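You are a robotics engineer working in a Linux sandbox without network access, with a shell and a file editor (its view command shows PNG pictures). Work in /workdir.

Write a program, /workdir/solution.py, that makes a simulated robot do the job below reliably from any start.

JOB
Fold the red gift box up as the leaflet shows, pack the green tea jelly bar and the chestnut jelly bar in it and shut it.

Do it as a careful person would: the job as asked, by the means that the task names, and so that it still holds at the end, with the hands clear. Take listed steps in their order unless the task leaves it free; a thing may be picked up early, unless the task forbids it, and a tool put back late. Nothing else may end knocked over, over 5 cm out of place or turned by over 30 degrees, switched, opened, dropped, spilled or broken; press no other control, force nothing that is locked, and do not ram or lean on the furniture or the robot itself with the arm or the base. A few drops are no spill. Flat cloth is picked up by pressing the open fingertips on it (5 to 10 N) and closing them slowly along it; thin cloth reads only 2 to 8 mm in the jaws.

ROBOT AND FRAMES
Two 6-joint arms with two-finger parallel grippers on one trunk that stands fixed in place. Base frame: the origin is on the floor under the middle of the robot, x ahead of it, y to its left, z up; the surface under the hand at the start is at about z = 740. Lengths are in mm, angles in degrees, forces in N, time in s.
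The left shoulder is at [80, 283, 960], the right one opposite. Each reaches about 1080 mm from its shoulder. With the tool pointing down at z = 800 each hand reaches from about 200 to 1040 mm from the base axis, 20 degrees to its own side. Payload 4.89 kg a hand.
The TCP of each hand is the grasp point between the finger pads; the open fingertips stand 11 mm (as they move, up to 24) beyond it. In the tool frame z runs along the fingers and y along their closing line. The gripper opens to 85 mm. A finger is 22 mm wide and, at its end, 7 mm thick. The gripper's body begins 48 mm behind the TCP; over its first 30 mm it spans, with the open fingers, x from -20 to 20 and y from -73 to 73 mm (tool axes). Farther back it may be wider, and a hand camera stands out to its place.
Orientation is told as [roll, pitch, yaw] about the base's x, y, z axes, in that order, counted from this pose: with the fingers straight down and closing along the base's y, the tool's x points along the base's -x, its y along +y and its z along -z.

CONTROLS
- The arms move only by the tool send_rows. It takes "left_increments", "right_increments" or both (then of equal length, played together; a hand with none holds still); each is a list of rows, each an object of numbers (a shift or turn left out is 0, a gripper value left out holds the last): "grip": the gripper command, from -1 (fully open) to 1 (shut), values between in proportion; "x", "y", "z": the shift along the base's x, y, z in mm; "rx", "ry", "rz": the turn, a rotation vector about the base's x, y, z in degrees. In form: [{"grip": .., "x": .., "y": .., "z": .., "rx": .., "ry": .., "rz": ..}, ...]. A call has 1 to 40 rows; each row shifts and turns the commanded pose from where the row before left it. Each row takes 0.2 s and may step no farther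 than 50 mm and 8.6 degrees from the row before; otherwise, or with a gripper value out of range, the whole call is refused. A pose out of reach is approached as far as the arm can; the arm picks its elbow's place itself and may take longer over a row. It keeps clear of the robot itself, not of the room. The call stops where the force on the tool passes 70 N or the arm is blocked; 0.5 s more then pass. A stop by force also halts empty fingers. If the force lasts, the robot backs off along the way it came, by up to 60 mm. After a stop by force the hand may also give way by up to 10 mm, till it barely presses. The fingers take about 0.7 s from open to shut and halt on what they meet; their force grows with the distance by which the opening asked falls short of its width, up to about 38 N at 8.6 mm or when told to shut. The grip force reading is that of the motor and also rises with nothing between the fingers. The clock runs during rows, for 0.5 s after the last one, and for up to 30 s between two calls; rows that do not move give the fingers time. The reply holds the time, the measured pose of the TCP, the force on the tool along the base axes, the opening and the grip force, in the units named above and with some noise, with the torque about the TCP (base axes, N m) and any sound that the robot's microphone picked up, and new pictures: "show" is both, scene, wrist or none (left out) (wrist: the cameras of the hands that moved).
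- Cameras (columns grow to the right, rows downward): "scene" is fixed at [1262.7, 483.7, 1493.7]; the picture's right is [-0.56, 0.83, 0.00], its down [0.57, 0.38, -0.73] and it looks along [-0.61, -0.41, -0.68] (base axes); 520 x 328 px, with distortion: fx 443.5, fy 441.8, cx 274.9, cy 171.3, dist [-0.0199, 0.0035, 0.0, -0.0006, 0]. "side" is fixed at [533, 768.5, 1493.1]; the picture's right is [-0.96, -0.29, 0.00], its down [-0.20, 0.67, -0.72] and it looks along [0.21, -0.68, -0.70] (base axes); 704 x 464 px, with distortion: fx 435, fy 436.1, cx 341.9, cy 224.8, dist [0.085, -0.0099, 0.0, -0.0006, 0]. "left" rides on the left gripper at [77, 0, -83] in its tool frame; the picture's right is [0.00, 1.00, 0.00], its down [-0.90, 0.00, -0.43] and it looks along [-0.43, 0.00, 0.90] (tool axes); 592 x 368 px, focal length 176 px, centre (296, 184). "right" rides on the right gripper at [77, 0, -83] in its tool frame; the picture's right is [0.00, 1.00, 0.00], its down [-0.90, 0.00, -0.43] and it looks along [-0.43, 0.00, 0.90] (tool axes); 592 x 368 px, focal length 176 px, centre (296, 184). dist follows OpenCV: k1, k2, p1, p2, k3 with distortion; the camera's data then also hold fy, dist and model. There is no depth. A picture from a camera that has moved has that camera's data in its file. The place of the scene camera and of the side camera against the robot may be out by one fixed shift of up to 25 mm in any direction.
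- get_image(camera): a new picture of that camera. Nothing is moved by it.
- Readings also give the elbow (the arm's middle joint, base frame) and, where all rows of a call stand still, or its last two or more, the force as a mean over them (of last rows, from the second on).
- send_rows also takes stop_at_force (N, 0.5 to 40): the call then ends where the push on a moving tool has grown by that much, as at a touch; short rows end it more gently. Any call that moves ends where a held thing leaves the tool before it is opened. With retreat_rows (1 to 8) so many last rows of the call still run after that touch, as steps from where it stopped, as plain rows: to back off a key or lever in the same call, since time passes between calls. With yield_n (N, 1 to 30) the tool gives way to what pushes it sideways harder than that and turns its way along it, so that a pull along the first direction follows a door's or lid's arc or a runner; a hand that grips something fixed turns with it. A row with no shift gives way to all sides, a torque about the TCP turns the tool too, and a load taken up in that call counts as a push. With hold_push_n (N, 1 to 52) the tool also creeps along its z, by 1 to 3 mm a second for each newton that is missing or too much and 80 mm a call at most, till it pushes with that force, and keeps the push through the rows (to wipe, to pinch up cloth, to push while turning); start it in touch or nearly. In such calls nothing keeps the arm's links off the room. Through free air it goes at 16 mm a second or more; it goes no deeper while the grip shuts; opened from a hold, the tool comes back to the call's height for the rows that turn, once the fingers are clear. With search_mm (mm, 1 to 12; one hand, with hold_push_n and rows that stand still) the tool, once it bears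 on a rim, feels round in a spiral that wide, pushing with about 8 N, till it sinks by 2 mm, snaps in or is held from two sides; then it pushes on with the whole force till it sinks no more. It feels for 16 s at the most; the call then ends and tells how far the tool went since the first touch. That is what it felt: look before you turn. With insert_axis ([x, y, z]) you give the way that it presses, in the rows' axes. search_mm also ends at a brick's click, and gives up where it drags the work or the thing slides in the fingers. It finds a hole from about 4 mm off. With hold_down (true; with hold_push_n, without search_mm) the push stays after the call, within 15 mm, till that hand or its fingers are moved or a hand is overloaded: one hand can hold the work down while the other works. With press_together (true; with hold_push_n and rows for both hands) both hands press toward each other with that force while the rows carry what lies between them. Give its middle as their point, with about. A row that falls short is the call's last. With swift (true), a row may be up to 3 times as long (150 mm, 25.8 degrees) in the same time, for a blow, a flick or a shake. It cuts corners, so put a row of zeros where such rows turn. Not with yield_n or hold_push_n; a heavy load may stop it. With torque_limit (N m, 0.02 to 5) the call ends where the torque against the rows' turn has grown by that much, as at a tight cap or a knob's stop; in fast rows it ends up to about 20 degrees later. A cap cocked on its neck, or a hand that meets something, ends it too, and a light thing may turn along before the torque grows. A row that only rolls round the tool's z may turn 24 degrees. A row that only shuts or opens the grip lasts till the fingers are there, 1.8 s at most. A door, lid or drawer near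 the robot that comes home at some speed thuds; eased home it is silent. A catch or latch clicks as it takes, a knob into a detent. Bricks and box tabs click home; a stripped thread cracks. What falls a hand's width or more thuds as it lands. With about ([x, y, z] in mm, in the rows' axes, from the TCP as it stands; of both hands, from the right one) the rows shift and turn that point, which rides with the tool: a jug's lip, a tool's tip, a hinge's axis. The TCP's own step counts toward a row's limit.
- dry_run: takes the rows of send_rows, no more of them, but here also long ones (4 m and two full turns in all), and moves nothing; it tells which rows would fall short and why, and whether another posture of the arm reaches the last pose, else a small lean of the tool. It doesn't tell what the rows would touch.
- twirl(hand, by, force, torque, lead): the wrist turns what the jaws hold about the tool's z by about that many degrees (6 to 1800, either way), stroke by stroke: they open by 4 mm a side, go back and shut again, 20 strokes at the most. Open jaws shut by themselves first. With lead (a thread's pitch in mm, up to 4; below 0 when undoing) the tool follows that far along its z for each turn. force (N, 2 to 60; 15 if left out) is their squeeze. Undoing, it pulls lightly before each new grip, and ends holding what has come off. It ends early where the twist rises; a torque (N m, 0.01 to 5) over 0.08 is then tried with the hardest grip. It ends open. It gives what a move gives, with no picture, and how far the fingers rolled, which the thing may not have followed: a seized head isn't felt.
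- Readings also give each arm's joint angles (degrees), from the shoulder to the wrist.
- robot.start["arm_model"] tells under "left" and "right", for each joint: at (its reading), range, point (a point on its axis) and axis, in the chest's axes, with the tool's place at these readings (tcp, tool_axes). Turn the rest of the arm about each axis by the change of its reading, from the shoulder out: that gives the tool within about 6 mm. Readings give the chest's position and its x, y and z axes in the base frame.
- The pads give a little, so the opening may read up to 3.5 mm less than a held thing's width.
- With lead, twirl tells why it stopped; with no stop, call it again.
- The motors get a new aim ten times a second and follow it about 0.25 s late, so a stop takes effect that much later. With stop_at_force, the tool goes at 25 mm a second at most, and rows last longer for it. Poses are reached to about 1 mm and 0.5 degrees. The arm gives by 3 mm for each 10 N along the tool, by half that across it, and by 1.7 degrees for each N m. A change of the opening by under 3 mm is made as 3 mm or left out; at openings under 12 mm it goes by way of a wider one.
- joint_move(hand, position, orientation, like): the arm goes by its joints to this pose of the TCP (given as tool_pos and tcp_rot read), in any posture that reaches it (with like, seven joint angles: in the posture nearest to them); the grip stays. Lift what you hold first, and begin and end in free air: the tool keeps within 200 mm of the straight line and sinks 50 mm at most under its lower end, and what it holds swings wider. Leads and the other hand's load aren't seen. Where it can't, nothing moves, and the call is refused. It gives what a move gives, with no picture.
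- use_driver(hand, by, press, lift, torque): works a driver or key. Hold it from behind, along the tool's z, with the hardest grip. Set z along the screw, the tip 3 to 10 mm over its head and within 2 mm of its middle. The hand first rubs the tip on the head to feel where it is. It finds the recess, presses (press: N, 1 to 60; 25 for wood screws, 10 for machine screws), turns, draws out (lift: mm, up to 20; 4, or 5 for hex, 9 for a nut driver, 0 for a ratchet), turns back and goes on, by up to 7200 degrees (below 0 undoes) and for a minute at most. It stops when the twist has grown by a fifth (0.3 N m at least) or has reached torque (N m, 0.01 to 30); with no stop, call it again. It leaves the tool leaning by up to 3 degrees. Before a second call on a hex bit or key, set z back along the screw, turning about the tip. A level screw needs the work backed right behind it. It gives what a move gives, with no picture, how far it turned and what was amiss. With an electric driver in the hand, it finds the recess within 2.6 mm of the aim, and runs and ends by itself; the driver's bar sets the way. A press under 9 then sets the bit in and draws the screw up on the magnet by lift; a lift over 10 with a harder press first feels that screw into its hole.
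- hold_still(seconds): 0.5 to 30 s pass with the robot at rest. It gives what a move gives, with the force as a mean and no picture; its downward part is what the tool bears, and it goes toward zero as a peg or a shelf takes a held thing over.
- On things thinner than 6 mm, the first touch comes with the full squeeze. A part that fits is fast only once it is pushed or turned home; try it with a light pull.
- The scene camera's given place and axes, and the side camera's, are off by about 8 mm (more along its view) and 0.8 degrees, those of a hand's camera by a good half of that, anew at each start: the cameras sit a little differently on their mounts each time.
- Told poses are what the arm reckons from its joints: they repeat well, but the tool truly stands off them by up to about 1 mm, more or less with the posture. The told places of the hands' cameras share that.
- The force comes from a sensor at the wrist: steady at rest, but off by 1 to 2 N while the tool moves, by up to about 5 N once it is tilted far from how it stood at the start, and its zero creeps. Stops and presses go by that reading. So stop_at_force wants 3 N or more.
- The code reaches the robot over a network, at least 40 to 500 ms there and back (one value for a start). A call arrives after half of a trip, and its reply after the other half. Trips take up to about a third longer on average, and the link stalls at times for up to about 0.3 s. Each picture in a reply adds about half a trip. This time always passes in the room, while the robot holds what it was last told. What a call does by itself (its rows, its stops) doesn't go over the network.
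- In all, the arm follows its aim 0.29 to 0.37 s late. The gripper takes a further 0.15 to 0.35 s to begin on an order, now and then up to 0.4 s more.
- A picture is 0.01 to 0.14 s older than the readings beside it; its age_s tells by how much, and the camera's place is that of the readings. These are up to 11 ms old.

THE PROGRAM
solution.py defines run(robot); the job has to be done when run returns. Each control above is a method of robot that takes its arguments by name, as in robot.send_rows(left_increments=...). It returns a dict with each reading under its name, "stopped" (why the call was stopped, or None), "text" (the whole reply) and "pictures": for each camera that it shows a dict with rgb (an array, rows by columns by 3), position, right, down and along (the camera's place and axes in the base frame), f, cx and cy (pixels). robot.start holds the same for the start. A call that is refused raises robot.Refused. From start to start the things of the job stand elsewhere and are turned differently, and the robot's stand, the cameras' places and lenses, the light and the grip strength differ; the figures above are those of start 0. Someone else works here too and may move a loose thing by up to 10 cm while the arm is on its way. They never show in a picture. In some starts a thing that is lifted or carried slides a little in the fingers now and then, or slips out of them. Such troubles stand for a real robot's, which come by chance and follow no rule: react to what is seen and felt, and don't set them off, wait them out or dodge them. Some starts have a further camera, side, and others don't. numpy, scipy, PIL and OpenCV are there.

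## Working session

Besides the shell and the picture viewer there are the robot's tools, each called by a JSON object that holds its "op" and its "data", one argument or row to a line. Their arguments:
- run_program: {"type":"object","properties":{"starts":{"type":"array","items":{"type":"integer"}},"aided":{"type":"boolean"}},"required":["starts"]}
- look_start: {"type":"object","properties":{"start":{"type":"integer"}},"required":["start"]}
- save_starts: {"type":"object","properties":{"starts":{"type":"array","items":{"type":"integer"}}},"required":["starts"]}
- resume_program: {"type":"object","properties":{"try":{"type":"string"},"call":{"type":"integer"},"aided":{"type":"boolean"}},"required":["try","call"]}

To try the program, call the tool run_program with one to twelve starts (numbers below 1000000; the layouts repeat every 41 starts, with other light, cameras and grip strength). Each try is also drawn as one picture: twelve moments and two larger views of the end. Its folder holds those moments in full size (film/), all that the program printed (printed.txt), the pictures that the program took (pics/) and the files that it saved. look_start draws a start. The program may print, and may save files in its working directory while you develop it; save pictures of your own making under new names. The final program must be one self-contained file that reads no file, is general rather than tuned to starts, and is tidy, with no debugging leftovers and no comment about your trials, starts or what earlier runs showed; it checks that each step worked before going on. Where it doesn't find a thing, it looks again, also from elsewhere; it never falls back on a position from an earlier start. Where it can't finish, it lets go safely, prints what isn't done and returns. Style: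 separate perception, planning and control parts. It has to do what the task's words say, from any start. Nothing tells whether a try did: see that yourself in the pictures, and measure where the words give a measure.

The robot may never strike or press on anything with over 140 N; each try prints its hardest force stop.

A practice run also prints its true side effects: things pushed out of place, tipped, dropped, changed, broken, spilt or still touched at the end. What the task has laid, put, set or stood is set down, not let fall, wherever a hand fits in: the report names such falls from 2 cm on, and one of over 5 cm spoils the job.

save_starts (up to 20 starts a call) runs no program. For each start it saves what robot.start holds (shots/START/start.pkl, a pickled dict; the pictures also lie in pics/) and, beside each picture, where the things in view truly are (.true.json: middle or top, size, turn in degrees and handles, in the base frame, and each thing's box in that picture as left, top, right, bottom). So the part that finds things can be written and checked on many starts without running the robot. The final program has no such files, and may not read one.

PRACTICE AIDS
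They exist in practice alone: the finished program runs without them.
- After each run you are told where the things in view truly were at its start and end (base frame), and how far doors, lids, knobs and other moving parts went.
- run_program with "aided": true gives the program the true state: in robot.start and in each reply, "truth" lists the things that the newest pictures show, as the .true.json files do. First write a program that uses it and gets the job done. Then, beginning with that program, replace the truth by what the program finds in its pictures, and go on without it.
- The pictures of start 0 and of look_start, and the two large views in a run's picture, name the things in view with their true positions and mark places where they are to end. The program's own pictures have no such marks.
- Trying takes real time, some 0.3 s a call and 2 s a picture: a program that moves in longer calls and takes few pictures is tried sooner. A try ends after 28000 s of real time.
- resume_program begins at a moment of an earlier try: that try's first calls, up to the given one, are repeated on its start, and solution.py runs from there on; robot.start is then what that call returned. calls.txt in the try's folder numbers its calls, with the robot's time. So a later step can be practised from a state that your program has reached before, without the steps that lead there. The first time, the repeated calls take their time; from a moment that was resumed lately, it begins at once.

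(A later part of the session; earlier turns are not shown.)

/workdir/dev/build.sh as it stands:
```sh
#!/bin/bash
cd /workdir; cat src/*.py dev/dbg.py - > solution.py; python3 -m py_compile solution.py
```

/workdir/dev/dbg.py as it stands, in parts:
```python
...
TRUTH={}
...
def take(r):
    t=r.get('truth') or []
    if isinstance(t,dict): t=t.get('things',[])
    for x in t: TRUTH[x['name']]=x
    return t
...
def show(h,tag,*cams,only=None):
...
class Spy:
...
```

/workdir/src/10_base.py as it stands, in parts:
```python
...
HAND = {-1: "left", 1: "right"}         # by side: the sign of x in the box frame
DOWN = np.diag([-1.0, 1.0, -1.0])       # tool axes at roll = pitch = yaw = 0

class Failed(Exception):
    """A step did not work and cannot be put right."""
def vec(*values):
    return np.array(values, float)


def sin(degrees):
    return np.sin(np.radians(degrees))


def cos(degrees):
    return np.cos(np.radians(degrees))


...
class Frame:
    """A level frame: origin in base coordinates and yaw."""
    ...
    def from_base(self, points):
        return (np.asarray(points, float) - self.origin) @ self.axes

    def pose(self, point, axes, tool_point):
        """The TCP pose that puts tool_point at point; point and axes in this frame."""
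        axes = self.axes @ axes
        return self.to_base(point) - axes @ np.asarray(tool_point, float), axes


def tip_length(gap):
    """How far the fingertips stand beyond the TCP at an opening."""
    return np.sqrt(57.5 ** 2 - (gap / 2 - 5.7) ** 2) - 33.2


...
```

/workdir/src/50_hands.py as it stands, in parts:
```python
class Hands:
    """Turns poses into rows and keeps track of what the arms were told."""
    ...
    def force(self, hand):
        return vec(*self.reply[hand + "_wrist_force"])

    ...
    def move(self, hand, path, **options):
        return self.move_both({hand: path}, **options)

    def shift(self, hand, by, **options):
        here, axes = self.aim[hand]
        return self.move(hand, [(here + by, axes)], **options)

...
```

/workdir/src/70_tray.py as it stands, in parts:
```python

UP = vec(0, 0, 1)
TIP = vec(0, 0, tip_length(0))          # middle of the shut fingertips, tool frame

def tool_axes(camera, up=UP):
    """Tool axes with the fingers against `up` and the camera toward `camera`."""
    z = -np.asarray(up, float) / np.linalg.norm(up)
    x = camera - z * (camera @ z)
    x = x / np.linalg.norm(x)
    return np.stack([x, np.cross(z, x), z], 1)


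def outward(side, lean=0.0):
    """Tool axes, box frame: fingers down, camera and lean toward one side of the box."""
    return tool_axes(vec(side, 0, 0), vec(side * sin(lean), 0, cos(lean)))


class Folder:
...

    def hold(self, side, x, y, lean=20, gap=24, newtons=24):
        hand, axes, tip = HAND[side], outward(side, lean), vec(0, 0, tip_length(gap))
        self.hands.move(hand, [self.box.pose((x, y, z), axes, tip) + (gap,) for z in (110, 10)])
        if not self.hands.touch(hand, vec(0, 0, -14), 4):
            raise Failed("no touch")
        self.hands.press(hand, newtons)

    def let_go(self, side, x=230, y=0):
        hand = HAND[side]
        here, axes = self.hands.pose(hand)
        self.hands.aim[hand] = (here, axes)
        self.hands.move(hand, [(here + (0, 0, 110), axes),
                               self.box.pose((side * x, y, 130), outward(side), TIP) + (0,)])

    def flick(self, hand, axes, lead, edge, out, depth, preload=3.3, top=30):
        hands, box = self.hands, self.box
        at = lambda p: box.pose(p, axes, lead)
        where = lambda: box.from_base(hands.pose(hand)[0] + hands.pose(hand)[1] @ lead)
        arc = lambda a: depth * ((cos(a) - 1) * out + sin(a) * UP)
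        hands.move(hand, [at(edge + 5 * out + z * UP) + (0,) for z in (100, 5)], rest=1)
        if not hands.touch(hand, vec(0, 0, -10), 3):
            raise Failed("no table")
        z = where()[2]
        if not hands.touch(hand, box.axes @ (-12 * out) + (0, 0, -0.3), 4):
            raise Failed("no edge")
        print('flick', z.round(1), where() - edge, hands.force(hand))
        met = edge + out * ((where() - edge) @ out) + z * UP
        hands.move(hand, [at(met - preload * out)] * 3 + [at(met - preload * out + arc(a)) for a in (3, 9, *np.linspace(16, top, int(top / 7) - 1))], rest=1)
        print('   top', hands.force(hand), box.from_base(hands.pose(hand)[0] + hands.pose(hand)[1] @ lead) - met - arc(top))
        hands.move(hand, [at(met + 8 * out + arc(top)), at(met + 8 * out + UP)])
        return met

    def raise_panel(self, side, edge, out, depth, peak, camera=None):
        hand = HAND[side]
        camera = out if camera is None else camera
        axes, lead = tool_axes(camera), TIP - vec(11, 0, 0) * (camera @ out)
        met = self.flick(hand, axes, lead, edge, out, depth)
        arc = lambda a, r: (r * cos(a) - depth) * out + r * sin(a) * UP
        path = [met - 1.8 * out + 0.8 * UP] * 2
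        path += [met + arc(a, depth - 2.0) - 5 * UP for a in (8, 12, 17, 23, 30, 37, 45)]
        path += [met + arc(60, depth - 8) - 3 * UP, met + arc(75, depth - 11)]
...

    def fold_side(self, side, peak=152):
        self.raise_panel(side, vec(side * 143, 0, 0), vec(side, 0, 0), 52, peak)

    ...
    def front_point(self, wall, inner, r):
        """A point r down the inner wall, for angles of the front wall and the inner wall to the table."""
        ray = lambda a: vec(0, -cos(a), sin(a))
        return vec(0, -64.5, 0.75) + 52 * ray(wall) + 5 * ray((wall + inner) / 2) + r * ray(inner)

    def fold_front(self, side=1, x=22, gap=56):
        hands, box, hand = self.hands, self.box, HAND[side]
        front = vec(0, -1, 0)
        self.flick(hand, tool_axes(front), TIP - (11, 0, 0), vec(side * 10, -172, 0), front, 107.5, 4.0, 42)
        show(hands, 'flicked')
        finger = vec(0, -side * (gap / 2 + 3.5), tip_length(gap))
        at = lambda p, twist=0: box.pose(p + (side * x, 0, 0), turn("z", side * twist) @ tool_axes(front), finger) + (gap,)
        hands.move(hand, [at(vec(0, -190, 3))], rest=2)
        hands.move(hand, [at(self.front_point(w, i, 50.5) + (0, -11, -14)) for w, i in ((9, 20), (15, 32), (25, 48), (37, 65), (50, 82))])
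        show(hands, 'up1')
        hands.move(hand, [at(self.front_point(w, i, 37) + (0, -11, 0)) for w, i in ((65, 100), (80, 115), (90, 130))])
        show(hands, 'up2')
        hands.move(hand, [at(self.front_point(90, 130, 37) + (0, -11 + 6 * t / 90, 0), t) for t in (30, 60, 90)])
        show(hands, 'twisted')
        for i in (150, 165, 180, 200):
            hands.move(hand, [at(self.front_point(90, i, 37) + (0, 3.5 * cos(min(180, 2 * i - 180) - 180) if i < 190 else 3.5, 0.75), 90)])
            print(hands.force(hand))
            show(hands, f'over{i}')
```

```bash
cd /workdir; dev/build.sh <<'E'
def run(robot):
    h=Hands(Spy(robot)); box=Frame([569.5,-60,740],-92.4); f=Folder(h,box)
    out=vec(0,-1,0); axes=tool_axes(out); lead=TIP-(11,0,0)
    at=lambda p: box.pose(p,axes,lead)
    where=lambda: box.from_base(h.pose('right')[0] + h.pose('right')[1] @ lead)
    arc = lambda a,d=62: d * ((cos(a) - 1) * out + sin(a) * UP)
    p=vec(10,-176,0.1)
    h.move('right',[at(p)])
    h.move('right',[at(p)]*6+[at(p+arc(a)) for a in (3,9,16,24,32,40,46)],hold_push_n=9,insert_axis=list(box.axes@-out))
    print(where(),p+arc(46),h.force('right'),h.force('left'),h.reply['text'][-300:]); show(h,'s',only='FW WT IW')
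    h.shift('right',box.axes@vec(0,-30,0)); show(h,'s',only='FW WT IW')
E
```

```text
(no output)
```

{"op": "resume_program", "data": {
  "try": "014_start8",
  "call": 45,
  "aided": true
}}

```text
start 8: the program ran to its end; ended at 114 s after 5 calls; force stops 0; side effects: gift box is still touched; picture: runs/016_start8/film.png
truly, at the start (base frame, mm): red gift box middle [569.0, -59.0, 741.0], turned -92.0 degrees; green tea jelly bar middle [668.0, 280.0, 751.0], turned -47.0 degrees; red gift box inside top [570.0, -59.0, 742.0], turned -92.0 degrees; chestnut jelly bar middle [671.0, -312.0, 751.0], turned 141.0 degrees; red gift box right back ear middle [655.0, -179.0, 741.0], turned to 0.0 degrees (shut 90.0, open 0.0); red gift box right side middle [565.0, -176.0, 741.0], turned to -0.0 degrees (shut 90.0, open 0.0); red gift box left side middle [572.0, 58.0, 741.0], turned to -0.0 degrees (shut 90.0, open 0.0); red gift box left back ear middle [662.0, 55.0, 741.0], turned to 0.0 degrees (shut 90.0, open 0.0); red gift box right lid wing middle [746.0, -172.0, 741.0], turned to 0.0 degrees (shut 90.0, open 0.0); red gift box left front ear middle [481.0, 60.0, 741.0], turned to -0.0 degrees (shut 90.0, open 0.0); red gift box right front ear middle [474.0, -173.0, 741.0], turned to -0.0 degrees (shut 90.0, open 0.0); red gift box left lid wing middle [753.0, 42.0, 741.0], turned to 0.0 degrees (shut 90.0, open 0.0); red gift box back wall middle [659.0, -62.0, 741.0], turned to -0.0 degrees (shut 90.0, open 0.0); red gift box lid middle [746.0, -65.0, 741.0], turned to 0.0 degrees (shut 90.0, open 0.0); red gift box front wall middle [478.0, -57.0, 741.0], turned to -0.0 degrees (shut 90.0, open 0.0); red gift box wall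 top middle [450.0, -56.0, 741.0], turned to -0.0 degrees (shut 90.0, open 0.0)
truly, at the end (base frame, mm): red gift box middle [571.0, -60.0, 741.0], turned -92.0 degrees; green tea jelly bar middle [668.0, 280.0, 751.0], turned -47.0 degrees; red gift box inside top [572.0, -60.0, 742.0], turned -92.0 degrees; chestnut jelly bar middle [671.0, -312.0, 751.0], turned 141.0 degrees; red gift box left side middle [575.0, 38.0, 766.0], turned to 73.4 degrees (shut 90.0, open 0.0); red gift box left back ear middle [643.0, 10.0, 773.0], turned to 76.2 degrees (shut 90.0, open 0.0); red gift box inner wall middle [424.0, -54.0, 741.0], turned to -0.7 degrees (shut 90.0, open 0.0); red gift box back wall middle [661.0, -64.0, 741.0], turned to 0.2 degrees (shut 90.0, open 0.0); red gift box left front ear middle [504.0, 14.0, 774.0], turned to 75.5 degrees (shut 90.0, open 0.0); red gift box wall top middle [452.0, -55.0, 742.0], turned to -0.7 degrees (shut 90.0, open 0.0); red gift box front wall middle [480.0, -56.0, 741.0], turned to 0.7 degrees (shut 90.0, open 0.0); red gift box right back ear middle [637.0, -135.0, 773.0], turned to 75.8 degrees (shut 90.0, open 0.0); red gift box right front ear middle [500.0, -127.0, 774.0], turned to 78.5 degrees (shut 90.0, open 0.0); red gift box right side middle [567.0, -158.0, 766.0], turned to 74.3 degrees (shut 90.0, open 0.0); red gift box lid middle [748.0, -67.0, 741.0], turned to -0.1 degrees (shut 90.0, open 0.0); red gift box left lid wing middle [756.0, 40.0, 741.0], turned to 0.1 degrees (shut 90.0, open 0.0)
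truly, parts that move: red gift box right back ear turns from 90 (shut) to 0 (open) degrees: 0 at the start, 0 to 75.8 on the way, 75.8 at the end; red gift box right side turns from 90 (shut) to 0 (open) degrees: -0 at the start, -0 to 74.3 on the way, 74.3 at the end; red gift box left side turns from 90 (shut) to 0 (open) degrees: -0 at the start, -0 to 73.4 on the way, 73.4 at the end; red gift box left back ear turns from 90 (shut) to 0 (open) degrees: 0 at the start, 0 to 76.2 on the way, 76.2 at the end; red gift box right lid wing turns from 90 (shut) to 0 (open) degrees: 0 at the start, 0 to 0 on the way, 0 at the end; red gift box left front ear turns from 90 (shut) to 0 (open) degrees: -0 at the start, -0 to 75.5 on the way, 75.5 at the end; red gift box right front ear turns from 90 (shut) to 0 (open) degrees: -0 at the start, -0 to 78.5 on the way, 78.5 at the end; red gift box left lid wing turns from 90 (shut) to 0 (open) degrees: 0 at the start, 0 to 0.1 on the way, 0.1 at the end
[  10.5 -158.9   43.6] [  10.  -157.1   44.7] [-4.3 -0.6  0.7] [-1.1  0.4 22.8] : 0.0
right_grip_force: 13.6
right_joint angles: [30.6, 18.9, 0.0, 123.7, 142.4, 90.0, 33.0]
right_elbow: [174.8, -343.9, 1362.1]
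right joints allow a turn about the tool's z of: [140.0, -200.0]
chest position: [-0.4, 0.0, 960.1]
chest axes: [[1.0, 0.0, 0.0006], [0.0, 1.0, 0.0], [-0.0006, 0.0, 1.0]]
s FW=12 WT=14 IW=13 [571.0, -60.0, 741.0] -92.0 
s  [571.0, -60.0, 741.0] -92.0
```

```bash
cd /workdir; cat > src/50_hands.py <<'E'


def grip_for(gap):
    return float(np.clip(1 - gap / 42.5, -1, 1))


def between(start, path, step, turn_step):
    """Fills a path of (position, axes[, opening]) with poses one row apart."""
    (here, axes), poses = start, []
    for there, new_axes, *gap in path:
        twist = Rotation.from_matrix(new_axes @ axes.T).as_rotvec(degrees=True)
        count = int(max(1, np.ceil(np.linalg.norm(there - here) / step - 1e-6),
                        np.ceil(np.linalg.norm(twist) / turn_step - 1e-6)))
        for part in np.arange(1, count + 1) / count:
            turned = Rotation.from_rotvec(part * twist, degrees=True).as_matrix() @ axes
            poses.append((here + part * (there - here), turned, *gap))
        here, axes = there, new_axes
    return poses


def rows_along(start, poses):
    (here, axes), rows = start, []
    for there, new_axes, *gap in poses:
        twist = Rotation.from_matrix(new_axes @ axes.T).as_rotvec(degrees=True)
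        rows.append(dict(zip(("x", "y", "z", "rx", "ry", "rz"), map(float, (*(there - here), *twist)))))
        if gap:
            rows[-1]["grip"] = grip_for(gap[0])
        here, axes = there, new_axes
    return rows


class Hands:
    """Turns paths into rows and keeps track of what the arms were told."""

    def __init__(self, robot):
        self.robot, self.reply = robot, robot.start
        self.aim = {hand: self.pose(hand) for hand in HAND.values()}

    def pose(self, hand):
        tilt = Rotation.from_euler("xyz", self.reply[hand + "_tcp_rot"], degrees=True)
        return vec(*self.reply[hand + "_tool_pos"]), tilt.as_matrix() @ DOWN

    def point(self, hand, tool_point):
        position, axes = self.pose(hand)
        return position + axes @ tool_point

    def force(self, hand):
        return vec(*self.reply[hand + "_wrist_force"])

    def gap(self, hand):
        return self.reply[hand + "_finger_gap"]

    def move_both(self, paths, step=45.0, turn_step=8.4, rest=0, settle=False, **options):
        """Plays a path for each hand named; tells whether a touch ended it.

        With settle the path ends in free air, and the next one starts from the pose measured there.
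        """
        rest = max(rest, 2 * settle)
        left = {hand: between(self.aim[hand], path, step, turn_step) for hand, path in paths.items()}
        while True:
            count = min(40, max(map(len, left.values())) + rest)
            rows = {hand + "_increments": (rows_along(self.aim[hand], poses) + [{"x": 0.0}] * 40)[:count]
                    for hand, poses in left.items()}
            self.reply = self.robot.send_rows(**rows, **options)
            stopped = self.reply["stopped"] or ""
            if "left the tool" in stopped:
                done = int(re.search(r"row (\d+)", stopped).group(1))
                self.aim.update({hand: self.pose(hand) for hand in paths})
                left = {hand: between(self.aim[hand], poses[min(done, len(poses)) - 1:], step, turn_step)
                        for hand, poses in left.items()}
                continue
            if stopped:
                self.aim.update({hand: self.pose(hand) for hand in paths})
                if "stop_at_force" in options:
                    return True
                raise Failed("the arm met something: " + stopped)
            for hand, poses in left.items():
                if poses:
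                    self.aim[hand] = poses[:count][-1][:2]
                self._follow(hand, options.get("hold_push_n"), options.get("insert_axis"))
            left = {hand: poses[count:] for hand, poses in left.items()}
            if not any(left.values()):
                break
        if settle:
            self.aim.update({hand: self.pose(hand) for hand in paths})
        return False

    def _follow(self, hand, push, way):
        """Corrects the aim where the robot crept on by itself or fell short."""
        (aim, axes), there = self.aim[hand], self.pose(hand)[0]
        if push:
            way = vec(*way)
            give = (0.15 + 0.15 * (way @ axes[:, 2]) ** 2) * max(0.0, -self.force(hand) @ way)
            self.aim[hand] = (aim + way * ((there - aim) @ way + give), axes)
        elif np.linalg.norm(there - aim) > 20:
            self.aim[hand] = self.pose(hand)
            raise Failed("the %s hand cannot get there" % hand)

    def move(self, hand, path, **options):
        return self.move_both({hand: path}, **options)

    def shift(self, hand, by, **options):
        here, axes = self.aim[hand]
        return self.move(hand, [(here + by, axes)], **options)

    def touch(self, hand, by, force=3.0):
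        """Moves slowly till the hand meets something; tells whether it did."""
        axes = self.aim[hand][1]
        met = self.shift(hand, by, step=2.0, stop_at_force=force)
        self.aim[hand] = (self.aim[hand][0], axes)
        return met

    def push(self, hand, way, newtons, path=(), rest=0, **options):
        """Keeps up a push along `way` while the hand follows the path."""
        self.move(hand, path, rest=rest, hold_push_n=newtons, insert_axis=[float(v) for v in way], **options)
        return -self.force(hand) @ way

    def press(self, hand, newtons):
        """Presses straight down and keeps pressing while the other hand works."""
        return self.push(hand, -UP, newtons, rest=5, hold_down=True)
E
python3 - <<'E'
s=open('/workdir/src/10_base.py').read()
s="import re\n\n"+s.replace("DOWN = np.diag","UP = np.array([0.0, 0.0, 1.0])\nDOWN = np.diag")
open('/workdir/src/10_base.py','w').write(s)
s=open('/workdir/src/70_tray.py').read()
s=s.replace("UP = vec(0, 0, 1)\n","")
a=s.index("    def hold(");b=s.index("    def fold_side")
s=s[:a]+'''    def hold(self, side, x, y, lean=20, gap=24, newtons=24):
        hand, axes, tip = HAND[side], outward(side, lean), vec(0, 0, tip_length(gap))
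        self.hands.move(hand, [self.box.pose((x, y, z), axes, tip) + (gap,) for z in (110, 12)])
        if not self.hands.touch(hand, vec(0, 0, -16), 4):
            raise Failed("no touch")
        self.hands.press(hand, newtons)

    def let_go(self, side, x=230, y=0):
        hand = HAND[side]
        here, axes = self.hands.aim[hand]
        self.hands.move(hand, [(here + (0, 0, 115), axes),
                               self.box.pose((side * x, y, 130), outward(side), TIP) + (0,)], settle=True)

    def flick(self, hand, axes, lead, edge, out, depth, top=40):
        hands, box = self.hands, self.box
        at = lambda p: box.pose(p, axes, lead)
        where = lambda: box.from_base(hands.point(hand, lead))
        arc = lambda a: depth * ((cos(a) - 1) * out + sin(a) * UP)
        hands.move(hand, [at(edge + 5 * out + z * UP) + (0,) for z in (100, 7)], settle=True)
        hands.move(hand, [at(edge + 5 * out - 4 * UP)], step=2.0, stop_at_force=3)
        table = where()[2]
        hands.aim[hand] = (hands.aim[hand][0], at(edge)[1])
        force = hands.push(hand, box.axes @ -out, 9, rest=6)
        start = box.from_base(hands.aim[hand][0] + hands.aim[hand][1] @ lead)
        met = edge + out * ((where() - edge) @ out + 0.15 * force) + table * UP
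        print('flick', table.round(1), where() - edge, force.round(1))
        force = hands.push(hand, box.axes @ -out, 9, [at(start + arc(a)) for a in (3, 9, *np.linspace(16, top, int(top / 8) - 1))])
        print('   top', force.round(1), where() - met - arc(top))
        show(hands, 'top')
        hands.move(hand, [at(met + 8 * out + arc(top)[2] * UP), at(met + 8 * out + 6 * UP)], settle=True)
        return met

    def raise_panel(self, side, edge, out, depth, peak, camera=None):
        hand = HAND[side]
        camera = out if camera is None else camera
        axes, lead = tool_axes(camera), TIP - vec(11, 0, 0) * (camera @ out)
        met = self.flick(hand, axes, lead, edge, out, depth)
        arc = lambda a, r: (r * cos(a) - depth) * out + r * sin(a) * UP
        path = [met + 4 * out + UP, met - 1.8 * out + UP]
        path += [met + arc(a, depth - 2.0) - 6 * UP for a in (12, 17, 23, 30, 37, 45)]
        path += [met + arc(60, depth - 8) - 3 * UP, met + arc(75, depth - 11)]
        path += [met + arc(a, depth - 8) + UP for a in np.arange(90, peak, 15)] + [met + arc(peak, depth - 7) + UP] * 3
        path += [met + arc(a, depth - 7) + 2 * UP for a in np.arange(peak - 20, 80, -20)] + [met + arc(80, depth - 7) + 20 * UP + 20 * out]
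        self.hands.move(hand, [self.box.pose(p, axes, lead) for p in path])

'''+s[b:]
s=s.replace("front, 107.5, 4.0, 42)","front, 53, 66)")
s=s.replace("((9, 20), (15, 32), (25, 48), (37, 65), (50, 82))","((5, 28), (15, 42), (25, 56), (37, 70), (50, 85))")
open('/workdir/src/70_tray.py','w').write(s)
E
dev/build.sh <<'E'
def run(robot):
    h=Hands(Spy(robot)); box=Frame([569.5,-60,740],-92.4); f=Folder(h,box)
    f.fold_front(); show(h,'end','scene','left','right')
E
```

```text
(no output)
```

{"op": "resume_program", "data": {
  "try": "013_start8",
  "call": 43,
  "aided": true
}}

```text
start 8: the program ran to its end; ended at 129 s after 25 calls; force stops 0; side effects: gift box is still touched; picture: runs/017_start8/film.png
truly, at the start (base frame, mm): red gift box middle [569.0, -59.0, 741.0], turned -92.0 degrees; green tea jelly bar middle [668.0, 280.0, 751.0], turned -47.0 degrees; red gift box inside top [570.0, -59.0, 742.0], turned -92.0 degrees; chestnut jelly bar middle [671.0, -312.0, 751.0], turned 141.0 degrees; red gift box right back ear middle [655.0, -179.0, 741.0], turned to 0.0 degrees (shut 90.0, open 0.0); red gift box right side middle [565.0, -176.0, 741.0], turned to -0.0 degrees (shut 90.0, open 0.0); red gift box left side middle [572.0, 58.0, 741.0], turned to -0.0 degrees (shut 90.0, open 0.0); red gift box left back ear middle [662.0, 55.0, 741.0], turned to 0.0 degrees (shut 90.0, open 0.0); red gift box right lid wing middle [746.0, -172.0, 741.0], turned to 0.0 degrees (shut 90.0, open 0.0); red gift box left front ear middle [481.0, 60.0, 741.0], turned to -0.0 degrees (shut 90.0, open 0.0); red gift box right front ear middle [474.0, -173.0, 741.0], turned to -0.0 degrees (shut 90.0, open 0.0); red gift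 box left lid wing middle [753.0, 42.0, 741.0], turned to 0.0 degrees (shut 90.0, open 0.0); red gift box back wall middle [659.0, -62.0, 741.0], turned to -0.0 degrees (shut 90.0, open 0.0); red gift box lid middle [746.0, -65.0, 741.0], turned to 0.0 degrees (shut 90.0, open 0.0); red gift box front wall middle [478.0, -57.0, 741.0], turned to -0.0 degrees (shut 90.0, open 0.0); red gift box wall top middle [450.0, -56.0, 741.0], turned to -0.0 degrees (shut 90.0, open 0.0)
truly, at the end (base frame, mm): red gift box middle [571.0, -60.0, 741.0], turned -92.0 degrees; green tea jelly bar middle [668.0, 280.0, 751.0], turned -47.0 degrees; red gift box inside top [572.0, -60.0, 742.0], turned -92.0 degrees; chestnut jelly bar middle [671.0, -312.0, 751.0], turned 141.0 degrees; red gift box left side middle [575.0, 38.0, 766.0], turned to 73.4 degrees (shut 90.0, open 0.0); red gift box left back ear middle [643.0, 10.0, 773.0], turned to 76.2 degrees (shut 90.0, open 0.0); red gift box right front ear middle [500.0, -128.0, 774.0], turned to 78.4 degrees (shut 90.0, open 0.0); red gift box front wall middle [480.0, -56.0, 741.0], turned to 0.8 degrees (shut 90.0, open 0.0); red gift box back wall middle [662.0, -64.0, 741.0], turned to 0.2 degrees (shut 90.0, open 0.0); red gift box left front ear middle [504.0, 14.0, 774.0], turned to 75.5 degrees (shut 90.0, open 0.0); red gift box wall top middle [452.0, -55.0, 742.0], turned to -0.5 degrees (shut 90.0, open 0.0); red gift box right side middle [567.0, -158.0, 766.0], turned to 74.3 degrees (shut 90.0, open 0.0); red gift box inner wall middle [424.0, -54.0, 742.0], turned to -0.4 degrees (shut 90.0, open 0.0); red gift box right back ear middle [637.0, -135.0, 773.0], turned to 75.8 degrees (shut 90.0, open 0.0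); red gift box lid middle [748.0, -67.0, 741.0], turned to -0.1 degrees (shut 90.0, open 0.0); red gift box left lid wing middle [756.0, 40.0, 741.0], turned to 0.1 degrees (shut 90.0, open 0.0)
truly, parts that move: red gift box right back ear turns from 90 (shut) to 0 (open) degrees: 0 at the start, 0 to 75.8 on the way, 75.8 at the end; red gift box right side turns from 90 (shut) to 0 (open) degrees: -0 at the start, -0 to 74.3 on the way, 74.3 at the end; red gift box left side turns from 90 (shut) to 0 (open) degrees: -0 at the start, -0 to 73.4 on the way, 73.4 at the end; red gift box left back ear turns from 90 (shut) to 0 (open) degrees: 0 at the start, 0 to 76.2 on the way, 76.2 at the end; red gift box right lid wing turns from 90 (shut) to 0 (open) degrees: 0 at the start, 0 to 0 on the way, 0 at the end; red gift box left front ear turns from 90 (shut) to 0 (open) degrees: -0 at the start, -0 to 75.5 on the way, 75.5 at the end; red gift box right front ear turns from 90 (shut) to 0 (open) degrees: -0 at the start, -0 to 78.5 on the way, 78.4 at the end; red gift box left lid wing turns from 90 (shut) to 0 (open) degrees: 0 at the start, 0 to 0.1 on the way, 0.1 at the end
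flick 0.0 [ 0.6  1.1 -0.3] 6.0
   top 0.5 [ 0.2 -2.7 -0.2]
top LF=76 RF=78 LB=76 RB=76 LS=73 RS=74 [571.0, -60.0, 741.0] -92.0 
flicked LF=76 RF=78 LB=76 RB=76 LS=73 RS=74 [571.0, -60.0, 741.0] -92.0 
up1 LF=76 RF=78 LB=76 RB=76 LS=73 RS=74 [571.0, -60.0, 741.0] -92.0 
up2 LF=76 RF=78 LB=76 RB=76 LS=73 RS=74 [571.0, -60.0, 741.0] -92.0 
twisted LF=76 RF=78 LB=76 RB=76 LS=73 RS=74 [571.0, -60.0, 741.0] -92.0 
[-0.6 -0.1  0.2]
over150 LF=76 RF=78 LB=76 RB=76 LS=73 RS=74 [571.0, -60.0, 741.0] -92.0 
[-0.4  0.   0.1]
over165 LF=76 RF=78 LB=76 RB=76 LS=73 RS=74 [571.0, -60.0, 741.0] -92.0 
[0.3 0.  0.3]
over180 LF=76 RF=78 LB=76 RB=76 LS=73 RS=74 [571.0, -60.0, 741.0] -92.0 
[ 0.1 -0.3  0.4]
over200 LF=76 RF=78 LB=76 RB=76 LS=73 RS=74 [571.0, -60.0, 741.0] -92.0 
end LF=76 RF=78 LB=76 RB=76 LS=73 RS=74 [571.0, -60.0, 741.0] -92.0
```

```bash
cd /workdir; dev/build.sh <<'E'
def run(robot):
    h=Hands(Spy(robot)); box=Frame([569.5,-60,740],-92.4); f=Folder(h,box)
    out=vec(0,-1,0); axes=tool_axes(out); lead=TIP-(11,0,0)
    at=lambda y,z: box.pose((10,y,z),axes,lead)
    where=lambda: box.from_base(h.point('right',lead))
    F=lambda: (box.axes.T@h.force('right'))
    e=-172
    for dz in (0.3,-0.2,-2.0):
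      for pre in (1.0,2.0,3.3,5.0):
        h.move('right',[at(e-4,0.4)],settle=True)
        h.move('right',[at(e+1.5,0.4)],rest=1)
        e=where()[1]+0.15*F()[1]
        h.move('right',[at(e-1,0.4),at(e-1,dz),at(e+pre+(0.5 if dz<-1 else 0),dz)],rest=1)
        p0,f0=where(),F()
        h.move('right',[at(e+pre+z*z/106,z) for z in (2.5,7,12)])
        p1,f1=where(),F()
        r=h.robot.get_image(camera='side'); take(r)
        a=[TRUTH['red gift box '+n]['now'] for n in ('front wall','wall top','inner wall')]
        hh=52*sin(a[0])+5*sin(a[0]+a[1])+50.5*sin(sum(a))
        print(dz,pre,'e%.1f'%e,p0[1:],f0[1:],'top',p1[1:],f1[1:],a,'h%.1f'%hh)
        h.move('right',[at(e-6,12)])
E
```

```text
(no output)
```

{"op": "resume_program", "data": {
  "try": "014_start8",
  "call": 45,
  "aided": true
}}

```text
start 8: the program ran to its end; ended at 190 s after 72 calls; force stops 0; side effects: gift box is still touched; picture: runs/018_start8/film.png
truly, at the start (base frame, mm): red gift box middle [569.0, -59.0, 741.0], turned -92.0 degrees; green tea jelly bar middle [668.0, 280.0, 751.0], turned -47.0 degrees; red gift box inside top [570.0, -59.0, 742.0], turned -92.0 degrees; chestnut jelly bar middle [671.0, -312.0, 751.0], turned 141.0 degrees; red gift box right back ear middle [655.0, -179.0, 741.0], turned to 0.0 degrees (shut 90.0, open 0.0); red gift box right side middle [565.0, -176.0, 741.0], turned to -0.0 degrees (shut 90.0, open 0.0); red gift box left side middle [572.0, 58.0, 741.0], turned to -0.0 degrees (shut 90.0, open 0.0); red gift box left back ear middle [662.0, 55.0, 741.0], turned to 0.0 degrees (shut 90.0, open 0.0); red gift box right lid wing middle [746.0, -172.0, 741.0], turned to 0.0 degrees (shut 90.0, open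 0.0); red gift box left front ear middle [481.0, 60.0, 741.0], turned to -0.0 degrees (shut 90.0, open 0.0); red gift box right front ear middle [474.0, -173.0, 741.0], turned to -0.0 degrees (shut 90.0, open 0.0); red gift box left lid wing middle [753.0, 42.0, 741.0], turned to 0.0 degrees (shut 90.0, open 0.0); red gift box back wall middle [659.0, -62.0, 741.0], turned to -0.0 degrees (shut 90.0, open 0.0); red gift box lid middle [746.0, -65.0, 741.0], turned to 0.0 degrees (shut 90.0, open 0.0); red gift box front wall middle [478.0, -57.0, 741.0], turned to -0.0 degrees (shut 90.0, open 0.0); red gift box wall top middle [450.0, -56.0, 741.0], turned to -0.0 degrees (shut 90.0, open 0.0)
truly, at the end (base frame, mm): red gift box middle [574.0, -60.0, 741.0], turned -91.0 degrees; green tea jelly bar middle [668.0, 280.0, 751.0], turned -47.0 degrees; red gift box inside top [575.0, -60.0, 742.0], turned -91.0 degrees; chestnut jelly bar middle [671.0, -312.0, 751.0], turned 141.0 degrees; red gift box inner wall middle [427.0, -56.0, 742.0], turned to 0.8 degrees (shut 90.0, open 0.0); red gift box left side middle [577.0, 38.0, 766.0], turned to 73.3 degrees (shut 90.0, open 0.0); red gift box left back ear middle [645.0, 11.0, 773.0], turned to 76.2 degrees (shut 90.0, open 0.0); red gift box wall top middle [455.0, -57.0, 741.0], turned to 0.7 degrees (shut 90.0, open 0.0); red gift box left front ear middle [507.0, 13.0, 774.0], turned to 75.5 degrees (shut 90.0, open 0.0); red gift box back wall middle [665.0, -62.0, 741.0], turned to 0.2 degrees (shut 90.0, open 0.0); red gift box front wall middle [483.0, -58.0, 741.0], turned to 0.2 degrees (shut 90.0, open 0.0); red gift box right back ear middle [641.0, -134.0, 773.0], turned to 75.8 degrees (shut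 90.0, open 0.0); red gift box right front ear middle [504.0, -129.0, 774.0], turned to 78.4 degrees (shut 90.0, open 0.0); red gift box right side middle [572.0, -158.0, 766.0], turned to 74.2 degrees (shut 90.0, open 0.0); red gift box lid middle [752.0, -65.0, 741.0], turned to -0.1 degrees (shut 90.0, open 0.0); red gift box left lid wing middle [758.0, 42.0, 741.0], turned to 0.1 degrees (shut 90.0, open 0.0)
truly, parts that move: red gift box right back ear turns from 90 (shut) to 0 (open) degrees: 0 at the start, 0 to 75.8 on the way, 75.8 at the end; red gift box right side turns from 90 (shut) to 0 (open) degrees: -0 at the start, -0 to 74.3 on the way, 74.2 at the end; red gift box left side turns from 90 (shut) to 0 (open) degrees: -0 at the start, -0 to 73.4 on the way, 73.3 at the end; red gift box left back ear turns from 90 (shut) to 0 (open) degrees: 0 at the start, 0 to 76.2 on the way, 76.2 at the end; red gift box right lid wing turns from 90 (shut) to 0 (open) degrees: 0 at the start, 0 to 0 on the way, 0 at the end; red gift box left front ear turns from 90 (shut) to 0 (open) degrees: -0 at the start, -0 to 75.5 on the way, 75.5 at the end; red gift box right front ear turns from 90 (shut) to 0 (open) degrees: -0 at the start, -0 to 78.5 on the way, 78.4 at the end; red gift box left lid wing turns from 90 (shut) to 0 (open) degrees: 0 at the start, 0 to 0.1 on the way, 0.1 at the end
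0.3 1.0 e-172.5 [-171.9    0.7] [-0.4 -0.3] top [-170.1   12.1] [ 0.1 -0.7] [0.1, -0.0, -0.0] h0.2
0.3 2.0 e-172.2 [-171.5    0.4] [-4.5  0.1] top [-168.4   11.8] [-0.5 -0.4] [0.8, 0.2, 0.1] h1.8
0.3 3.3 e-171.8 [-171.3   -0.3] [-7.8  1. ] top [-169.7   11.9] [-8.1  0.3] [2.3, 4.9, 4.8] h13.2
0.3 5.0 e-171.0 [-170.    -0.2] [-9.9  1.4] top [-168.5   11.4] [-8.5  0.4] [1.2, 5.5, 5.4] h12.3
-0.2 1.0 e-169.5 [-169.4   -0.3] [-2.   1.7] top [-168.7   10.8] [-4.2 -0.2] [4.1, 3.0, 2.7] h12.9
-0.2 2.0 e-170.1 [-169.3   -0.1] [-4.5  0.6] top [-168.5   10.7] [-4.9 -0.3] [3.8, 3.2, 2.9] h12.7
-0.2 3.3 e-170.0 [-169.3   -0.2] [-7.5  3.1] top [-168.1   11.2] [-6.8  0. ] [2.2, 4.8, 4.6] h12.8
-0.2 5.0 e-169.5 [-168.9   -0.3] [-9.7  2.4] top [-167.2   10.7] [-8.7  0.5] [1.8, 5.4, 5.3] h13.2
-2.0 1.0 e-168.7 [-168.5   -0.4] [-3.5  5.2] top [-167.6   11.2] [-3.4 -0.3] [4.3, 3.0, 2.7] h13.3
-2.0 2.0 e-168.9 [-168.2   -0.3] [-7.   6.2] top [-167.6   10.9] [-4.3 -0.2] [3.7, 3.4, 3.1] h12.9
-2.0 3.3 e-168.6 [-168.1   -0.4] [-12.3   7.5] top [-166.7   10.9] [-7.5  0.7] [2.6, 4.9, 4.7] h13.7
-2.0 5.0 e-168.5 [-167.9   -0.3] [-14.5   8.2] top [-165.9   11. ] [-8.3  0.4] [0.9, 6.2, 6.2] h13.1
```

```bash
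cd /workdir; python3 - <<'E'
s=open('/workdir/src/70_tray.py').read()
a=s.index("        hands.move(hand, [at(edge + 5 * out - 4 * UP)]");b=s.index("        show(hands, 'top')")
s=s[:a]+'''        hands.move(hand, [at(edge + 5 * out - 4 * UP)], step=2.0, stop_at_force=3)
        table = where()[2]
        met = edge + table * UP
        hands.move(hand, [at(met + 5 * out - 2 * UP)])
        for _ in range(4):
            hands.move(hand, [at(met - 3 * out - 2 * UP)], step=3, rest=1)
            force = hands.force(hand) @ box.axes @ out
            print('flick', table.round(1), where() - edge, force.round(1))
            if force > 7:
                break
            met = met - 2.5 * out
        met = met + out * ((where() - met) @ out + 0.6)
        hands.move(hand, [at(met - 3 * out + arc(a)) for a in (0, 3, 9, *np.linspace(16, top, int(top / 8) - 1))])
        print('   top', hands.force(hand), where() - met - arc(top))
'''+s[b:]
open('/workdir/src/70_tray.py','w').write(s)
E
dev/build.sh <<'E'
def run(robot):
    h=Hands(Spy(robot)); box=Frame([569.5,-60,740],-92.4); f=Folder(h,box)
    f.fold_front(); show(h,'end','scene','left','right')
E
```

```text
(no output)
```

{"op": "resume_program", "data": {
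  "try": "013_start8",
  "call": 43,
  "aided": true
}}

```text
start 8: the program ran to its end; ended at 130 s after 26 calls; force stops 0; side effects: gift box is still touched; gift box inner is still touched; picture: runs/019_start8/film.png
truly, at the start (base frame, mm): red gift box middle [569.0, -59.0, 741.0], turned -92.0 degrees; green tea jelly bar middle [668.0, 280.0, 751.0], turned -47.0 degrees; red gift box inside top [570.0, -59.0, 742.0], turned -92.0 degrees; chestnut jelly bar middle [671.0, -312.0, 751.0], turned 141.0 degrees; red gift box right back ear middle [655.0, -179.0, 741.0], turned to 0.0 degrees (shut 90.0, open 0.0); red gift box right side middle [565.0, -176.0, 741.0], turned to -0.0 degrees (shut 90.0, open 0.0); red gift box left side middle [572.0, 58.0, 741.0], turned to -0.0 degrees (shut 90.0, open 0.0); red gift box left back ear middle [662.0, 55.0, 741.0], turned to 0.0 degrees (shut 90.0, open 0.0); red gift box right lid wing middle [746.0, -172.0, 741.0], turned to 0.0 degrees (shut 90.0, open 0.0); red gift box left front ear middle [481.0, 60.0, 741.0], turned to -0.0 degrees (shut 90.0, open 0.0); red gift box right front ear middle [474.0, -173.0, 741.0], turned to -0.0 degrees (shut 90.0, open 0.0); red gift box left lid wing middle [753.0, 42.0, 741.0], turned to 0.0 degrees (shut 90.0, open 0.0); red gift box back wall middle [659.0, -62.0, 741.0], turned to -0.0 degrees (shut 90.0, open 0.0); red gift box lid middle [746.0, -65.0, 741.0], turned to 0.0 degrees (shut 90.0, open 0.0); red gift box front wall middle [478.0, -57.0, 741.0], turned to -0.0 degrees (shut 90.0, open 0.0); red gift box wall top middle [450.0, -56.0, 741.0], turned to -0.0 degrees (shut 90.0, open 0.0)
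truly, at the end (base frame, mm): red gift box middle [574.0, -60.0, 741.0], turned -91.0 degrees; green tea jelly bar middle [668.0, 280.0, 751.0], turned -47.0 degrees; red gift box inside top [575.0, -60.0, 742.0], turned -91.0 degrees; chestnut jelly bar middle [671.0, -312.0, 751.0], turned 141.0 degrees; red gift box inner wall middle [485.0, -58.0, 791.0], turned to 92.2 degrees (shut 90.0, open 0.0); red gift box left side middle [575.0, 39.0, 766.0], turned to 73.5 degrees (shut 90.0, open 0.0); red gift box left back ear middle [645.0, 12.0, 773.0], turned to 74.1 degrees (shut 90.0, open 0.0); red gift box front wall middle [488.0, -58.0, 757.0], turned to 36.6 degrees (shut 90.0, open 0.0); red gift box right front ear middle [505.0, -130.0, 774.0], turned to 78.5 degrees (shut 90.0, open 0.0); red gift box wall top middle [466.0, -58.0, 774.0], turned to 15.3 degrees (shut 90.0, open 0.0); red gift box left front ear middle [505.0, 13.0, 774.0], turned to 74.6 degrees (shut 90.0, open 0.0); red gift box back wall middle [665.0, -61.0, 741.0], turned to 0.2 degrees (shut 90.0, open 0.0); red gift box right side middle [573.0, -159.0, 766.0], turned to 71.8 degrees (shut 90.0, open 0.0); red gift box right back ear middle [642.0, -134.0, 774.0], turned to 75.8 degrees (shut 90.0, open 0.0); red gift box lid middle [752.0, -62.0, 741.0], turned to -0.1 degrees (shut 90.0, open 0.0); red gift box left lid wing middle [756.0, 45.0, 741.0], turned to 0.1 degrees (shut 90.0, open 0.0)
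truly, parts that move: red gift box right back ear turns from 90 (shut) to 0 (open) degrees: 0 at the start, 0 to 75.8 on the way, 75.8 at the end; red gift box right side turns from 90 (shut) to 0 (open) degrees: -0 at the start, -0 to 74.3 on the way, 71.8 at the end; red gift box left side turns from 90 (shut) to 0 (open) degrees: -0 at the start, -0 to 73.5 on the way, 73.5 at the end; red gift box left back ear turns from 90 (shut) to 0 (open) degrees: 0 at the start, 0 to 76.2 on the way, 74.1 at the end; red gift box right lid wing turns from 90 (shut) to 0 (open) degrees: 0 at the start, 0 to 0 on the way, 0 at the end; red gift box left front ear turns from 90 (shut) to 0 (open) degrees: -0 at the start, -0 to 82.4 on the way, 74.6 at the end; red gift box right front ear turns from 90 (shut) to 0 (open) degrees: -0 at the start, -0 to 83.1 on the way, 78.5 at the end; red gift box left lid wing turns from 90 (shut) to 0 (open) degrees: 0 at the start, 0 to 0.1 on the way, 0.1 at the end
flick -0.0 [-0.4  0.2 -0.1] 9.9
   top [-2.3  0.4  1.4] [-0.1  2.4  0. ]
top LF=76 RF=78 LB=76 RB=76 LS=73 RS=74 FW=1 WT=16 IW=53 [570.0, -60.0, 741.0] -92.0 
flicked LF=76 RF=78 LB=76 RB=76 LS=73 RS=74 WT=3 IW=23 [570.0, -60.0, 741.0] -92.0 
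up1 LF=76 RF=78 LB=76 RB=76 LS=73 RS=74 FW=37 WT=13 IW=47 [571.0, -60.0, 741.0] -92.0 
up2 LF=82 RF=83 LB=74 RB=76 LS=70 RS=72 FW=72 WT=15 IW=50 [572.0, -60.0, 741.0] -92.0 
twisted LF=80 RF=80 LB=74 RB=76 LS=70 RS=72 FW=65 WT=14 IW=59 [574.0, -59.0, 741.0] -91.0 
[-0.8 -0.1  1.2]
over150 LF=76 RF=78 LB=74 RB=76 LS=70 RS=72 FW=52 WT=8 IW=43 [574.0, -60.0, 741.0] -91.0 
[-1.5 -0.2  2. ]
over165 LF=76 RF=78 LB=74 RB=76 LS=70 RS=72 FW=52 WT=11 IW=54 [574.0, -60.0, 741.0] -91.0 
[-1.4  0.7  3. ]
over180 LF=76 RF=78 LB=74 RB=76 LS=70 RS=72 FW=46 WT=15 IW=77 [574.0, -60.0, 741.0] -91.0 
[-6.8 -1.8 12.2]
over200 LF=74 RF=78 LB=74 RB=76 LS=73 RS=72 FW=37 WT=15 IW=92 [574.0, -60.0, 741.0] -91.0 
end LF=75 RF=78 LB=74 RB=76 LS=74 RS=72 FW=37 WT=15 IW=92 [574.0, -60.0, 741.0] -91.0
```

```bash
cd /workdir; sed -n 44,58p runs/019_start8/calls.txt; python3 - <<'E'
s=open('/workdir/src/70_tray.py').read()
a=s.index("    def fold_front")
s=s[:a]+'''    def raise_front(self, side=1, x=10):
        hands, box, hand = self.hands, self.box, HAND[side]
        front = vec(0, -1, 0)
        axes, lead = tool_axes(front), TIP - (11, 0, 0)
        self.flick(hand, axes, lead, vec(side * x, -172, 0), front, 53, 66)
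        at = lambda p: box.pose(p + (side * x, 0, 0), axes, lead)
        path = [self.front_point(w, i, 50.5) - 14 * UP for w, i in ((5, 28), (15, 42), (25, 56), (37, 70), (50, 85))]
        path += [self.front_point(w, i, 35) for w, i in ((65, 100), (80, 115), (88, 130))]
        hands.move(hand, [at(p) for p in path])
        show(hands, 'up')
        hands.move(hand, [at(vec(0, -100, 75)), at(vec(0, -165, 70))])
        show(hands, 'rest')

    def roll_front(self, side=1, x=10, gap=30):
        hands, box, hand = self.hands, self.box, HAND[side]
        backer = vec(0, side * gap / 2, tip_length(gap))
        axes = lambda lean: tool_axes(vec(side, 0, 0), vec(0, -sin(lean), cos(lean)))
        at = lambda y, z, lean: box.pose((side * x, y, z), axes(lean), backer) + (gap,)
        hands.move(hand, [at(-185, 60, 0), at(-170, 36, 45)], settle=True)
        for p in ((-120, 36, 45), (-95, 42, 45), (-66, 44, 45), (-66, 44, 22), (-66, 44, 0), (-66, 34, 0), (-66, 24, 0), (-66, 14, 0)):
            hands.move(hand, [at(*p)], step=20)
            print(p, hands.force(hand), end=' ')
            show(hands, 'roll')
        hands.move(hand, [box.pose((side * x, -62, 12), axes(0), TIP) + (0,)], rest=4)
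        print(hands.force(hand), hands.gap(hand))
        show(hands, 'pinch')
        hands.move(hand, [box.pose((side * x, -62, 12), axes(0), TIP) + (30,)] * 4 + [box.pose((side * x, -62, 100), axes(0), TIP)])
'''
open('/workdir/src/70_tray.py','w').write(s)
E
dev/build.sh <<'E'
def run(robot):
    h=Hands(Spy(robot)); box=Frame([570.5,-60,740],-92.2); f=Folder(h,box)
    f.raise_front(); f.roll_front(); show(h,'end','side','scene','left','right')
E
```

```text
44 106.5 s send_rows
45 108.4 s send_rows
46 109.4 s send_rows
47 111.0 s send_rows
48 113.8 s send_rows
49 113.9 s get_image
50 115.6 s send_rows
51 115.7 s get_image
52 117.2 s send_rows
53 119.0 s send_rows
54 119.1 s get_image
55 120.7 s send_rows
56 120.8 s get_image
57 124.1 s send_rows
58 124.2 s get_image
```

{"op": "resume_program", "data": {
  "try": "013_start8",
  "call": 43,
  "aided": true
}}

```text
start 8: the program crashed; ended at 133 s after 21 calls; force stops 0; side effects: gift box is still touched; gift box inner is still touched; picture: runs/020_start8/film.png
truly, at the start (base frame, mm): red gift box middle [569.0, -59.0, 741.0], turned -92.0 degrees; green tea jelly bar middle [668.0, 280.0, 751.0], turned -47.0 degrees; red gift box inside top [570.0, -59.0, 742.0], turned -92.0 degrees; chestnut jelly bar middle [671.0, -312.0, 751.0], turned 141.0 degrees; red gift box right back ear middle [655.0, -179.0, 741.0], turned to 0.0 degrees (shut 90.0, open 0.0); red gift box right side middle [565.0, -176.0, 741.0], turned to -0.0 degrees (shut 90.0, open 0.0); red gift box left side middle [572.0, 58.0, 741.0], turned to -0.0 degrees (shut 90.0, open 0.0); red gift box left back ear middle [662.0, 55.0, 741.0], turned to 0.0 degrees (shut 90.0, open 0.0); red gift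 box right lid wing middle [746.0, -172.0, 741.0], turned to 0.0 degrees (shut 90.0, open 0.0); red gift box left front ear middle [481.0, 60.0, 741.0], turned to -0.0 degrees (shut 90.0, open 0.0); red gift box right front ear middle [474.0, -173.0, 741.0], turned to -0.0 degrees (shut 90.0, open 0.0); red gift box left lid wing middle [753.0, 42.0, 741.0], turned to 0.0 degrees (shut 90.0, open 0.0); red gift box back wall middle [659.0, -62.0, 741.0], turned to -0.0 degrees (shut 90.0, open 0.0); red gift box lid middle [746.0, -65.0, 741.0], turned to 0.0 degrees (shut 90.0, open 0.0); red gift box front wall middle [478.0, -57.0, 741.0], turned to -0.0 degrees (shut 90.0, open 0.0); red gift box wall top middle [450.0, -56.0, 741.0], turned to -0.0 degrees (shut 90.0, open 0.0)
truly, at the end (base frame, mm): red gift box middle [580.0, -57.0, 741.0], turned -88.0 degrees; green tea jelly bar middle [668.0, 280.0, 751.0], turned -47.0 degrees; red gift box inside top [581.0, -57.0, 742.0], turned -88.0 degrees; chestnut jelly bar middle [671.0, -312.0, 751.0], turned 141.0 degrees; red gift box inner wall middle [536.0, -59.0, 821.0], turned to -9.3 degrees (shut 90.0, open 0.0); red gift box wall top middle [531.0, -59.0, 793.0], turned to 3.9 degrees (shut 90.0, open 0.0); red gift box left back ear middle [649.0, 23.0, 775.0], turned to 71.2 degrees (shut 90.0, open 0.0); red gift box left side middle [577.0, 44.0, 765.0], turned to 66.0 degrees (shut 90.0, open 0.0); red gift box front wall middle [523.0, -59.0, 766.0], turned to 106.0 degrees (shut 90.0, open 0.0); red gift box left front ear middle [532.0, 21.0, 774.0], turned to 126.1 degrees (shut 90.0, open 0.0); red gift box back wall middle [670.0, -54.0, 741.0], turned to 0.3 degrees (shut 90.0, open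 0.0); red gift box right front ear middle [538.0, -138.0, 774.0], turned to 126.1 degrees (shut 90.0, open 0.0); red gift box right back ear middle [651.0, -132.0, 775.0], turned to 75.8 degrees (shut 90.0, open 0.0); red gift box right side middle [583.0, -159.0, 765.0], turned to 66.0 degrees (shut 90.0, open 0.0); red gift box lid middle [757.0, -51.0, 741.0], turned to -0.2 degrees (shut 90.0, open 0.0); red gift box left lid wing middle [757.0, 56.0, 741.0], turned to 0.1 degrees (shut 90.0, open 0.0)
truly, parts that move: red gift box right back ear turns from 90 (shut) to 0 (open) degrees: 0 at the start, 0 to 75.8 on the way, 75.8 at the end; red gift box right side turns from 90 (shut) to 0 (open) degrees: -0 at the start, -0 to 74.3 on the way, 66 at the end; red gift box left side turns from 90 (shut) to 0 (open) degrees: -0 at the start, -0 to 73.4 on the way, 66 at the end; red gift box left back ear turns from 90 (shut) to 0 (open) degrees: 0 at the start, 0 to 76.2 on the way, 71.2 at the end; red gift box right lid wing turns from 90 (shut) to 0 (open) degrees: 0 at the start, 0 to 0 on the way, 0 at the end; red gift box left front ear turns from 90 (shut) to 0 (open) degrees: -0 at the start, -0 to 126.1 on the way, 126.1 at the end; red gift box right front ear turns from 90 (shut) to 0 (open) degrees: -0 at the start, -0 to 126.1 on the way, 126.1 at the end; red gift box left lid wing turns from 90 (shut) to 0 (open) degrees: 0 at the start, 0 to 0.1 on the way, 0.1 at the end
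flick 0.0 [-0.3 -0.3 -0.4] 11.8
   top [-2.4  0.3  0.9] [-0.3  3.5  0.4]
top LF=76 RF=78 LB=76 RB=76 LS=73 RS=74 FW=1 WT=16 IW=54 [571.0, -60.0, 741.0] -92.0 
up LF=80 RF=81 LB=76 RB=76 LS=70 RS=72 FW=66 WT=16 IW=61 [571.0, -60.0, 741.0] -92.0 
rest LF=76 RF=78 LB=76 RB=76 LS=70 RS=72 FW=24 WT=4 IW=31 [571.0, -60.0, 741.0] -92.0 
(-120, 36, 45) [-2.3 -1.9  0.8] roll LF=76 RF=78 LB=76 RB=76 LS=70 RS=72 FW=51 WT=8 IW=46 [571.0, -60.0, 741.0] -92.0 
(-95, 42, 45) [-3.7 -0.9  0.7] roll LF=81 RF=82 LB=76 RB=76 LS=68 RS=71 FW=71 WT=11 IW=50 [571.0, -60.0, 741.0] -92.0 
(-66, 44, 45) [-5.4 -1.5  5.2] roll LF=89 RF=89 LB=76 RB=76 LS=68 RS=70 FW=87 WT=4 IW=25 [572.0, -60.0, 741.0] -92.0 
(-66, 44, 22) [-24.3  -2.8  17.5] roll LF=114 RF=117 LB=74 RB=76 LS=68 RS=70 FW=100 IW=5 [575.0, -59.0, 741.0] -91.0 
Traceback (most recent call last):
  File "solution.py", line 354, in run
    f.raise_front(); f.roll_front(); show(h,'end','side','scene','left','right')
                     ~~~~~~~~~~~~^^
  File "solution.py", line 299, in roll_front
    hands.move(hand, [at(*p)], step=20)
    ~~~~~~~~~~^^^^^^^^^^^^^^^^^^^^^^^^^
  File "solution.py", line 163, in move
    return self.move_both({hand: path}, **options)
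           ~~~~~~~~~~~~~~^^^^^^^^^^^^^^^^^^^^^^^^^
  File "solution.py", line 143, in move_both
    self._follow(hand, options.get("hold_push_n"), options.get("insert_axis"))
    ~~~~~~~~~~~~^^^^^^^^^^^^^^^^^^^^^^^^^^^^^^^^^^^^^^^^^^^^^^^^^^^^^^^^^^^^^^
  File "solution.py", line 160, in _follow
    raise Failed("the %s hand cannot get there" % hand)
<run_path>.Failed: the right hand cannot get there
```

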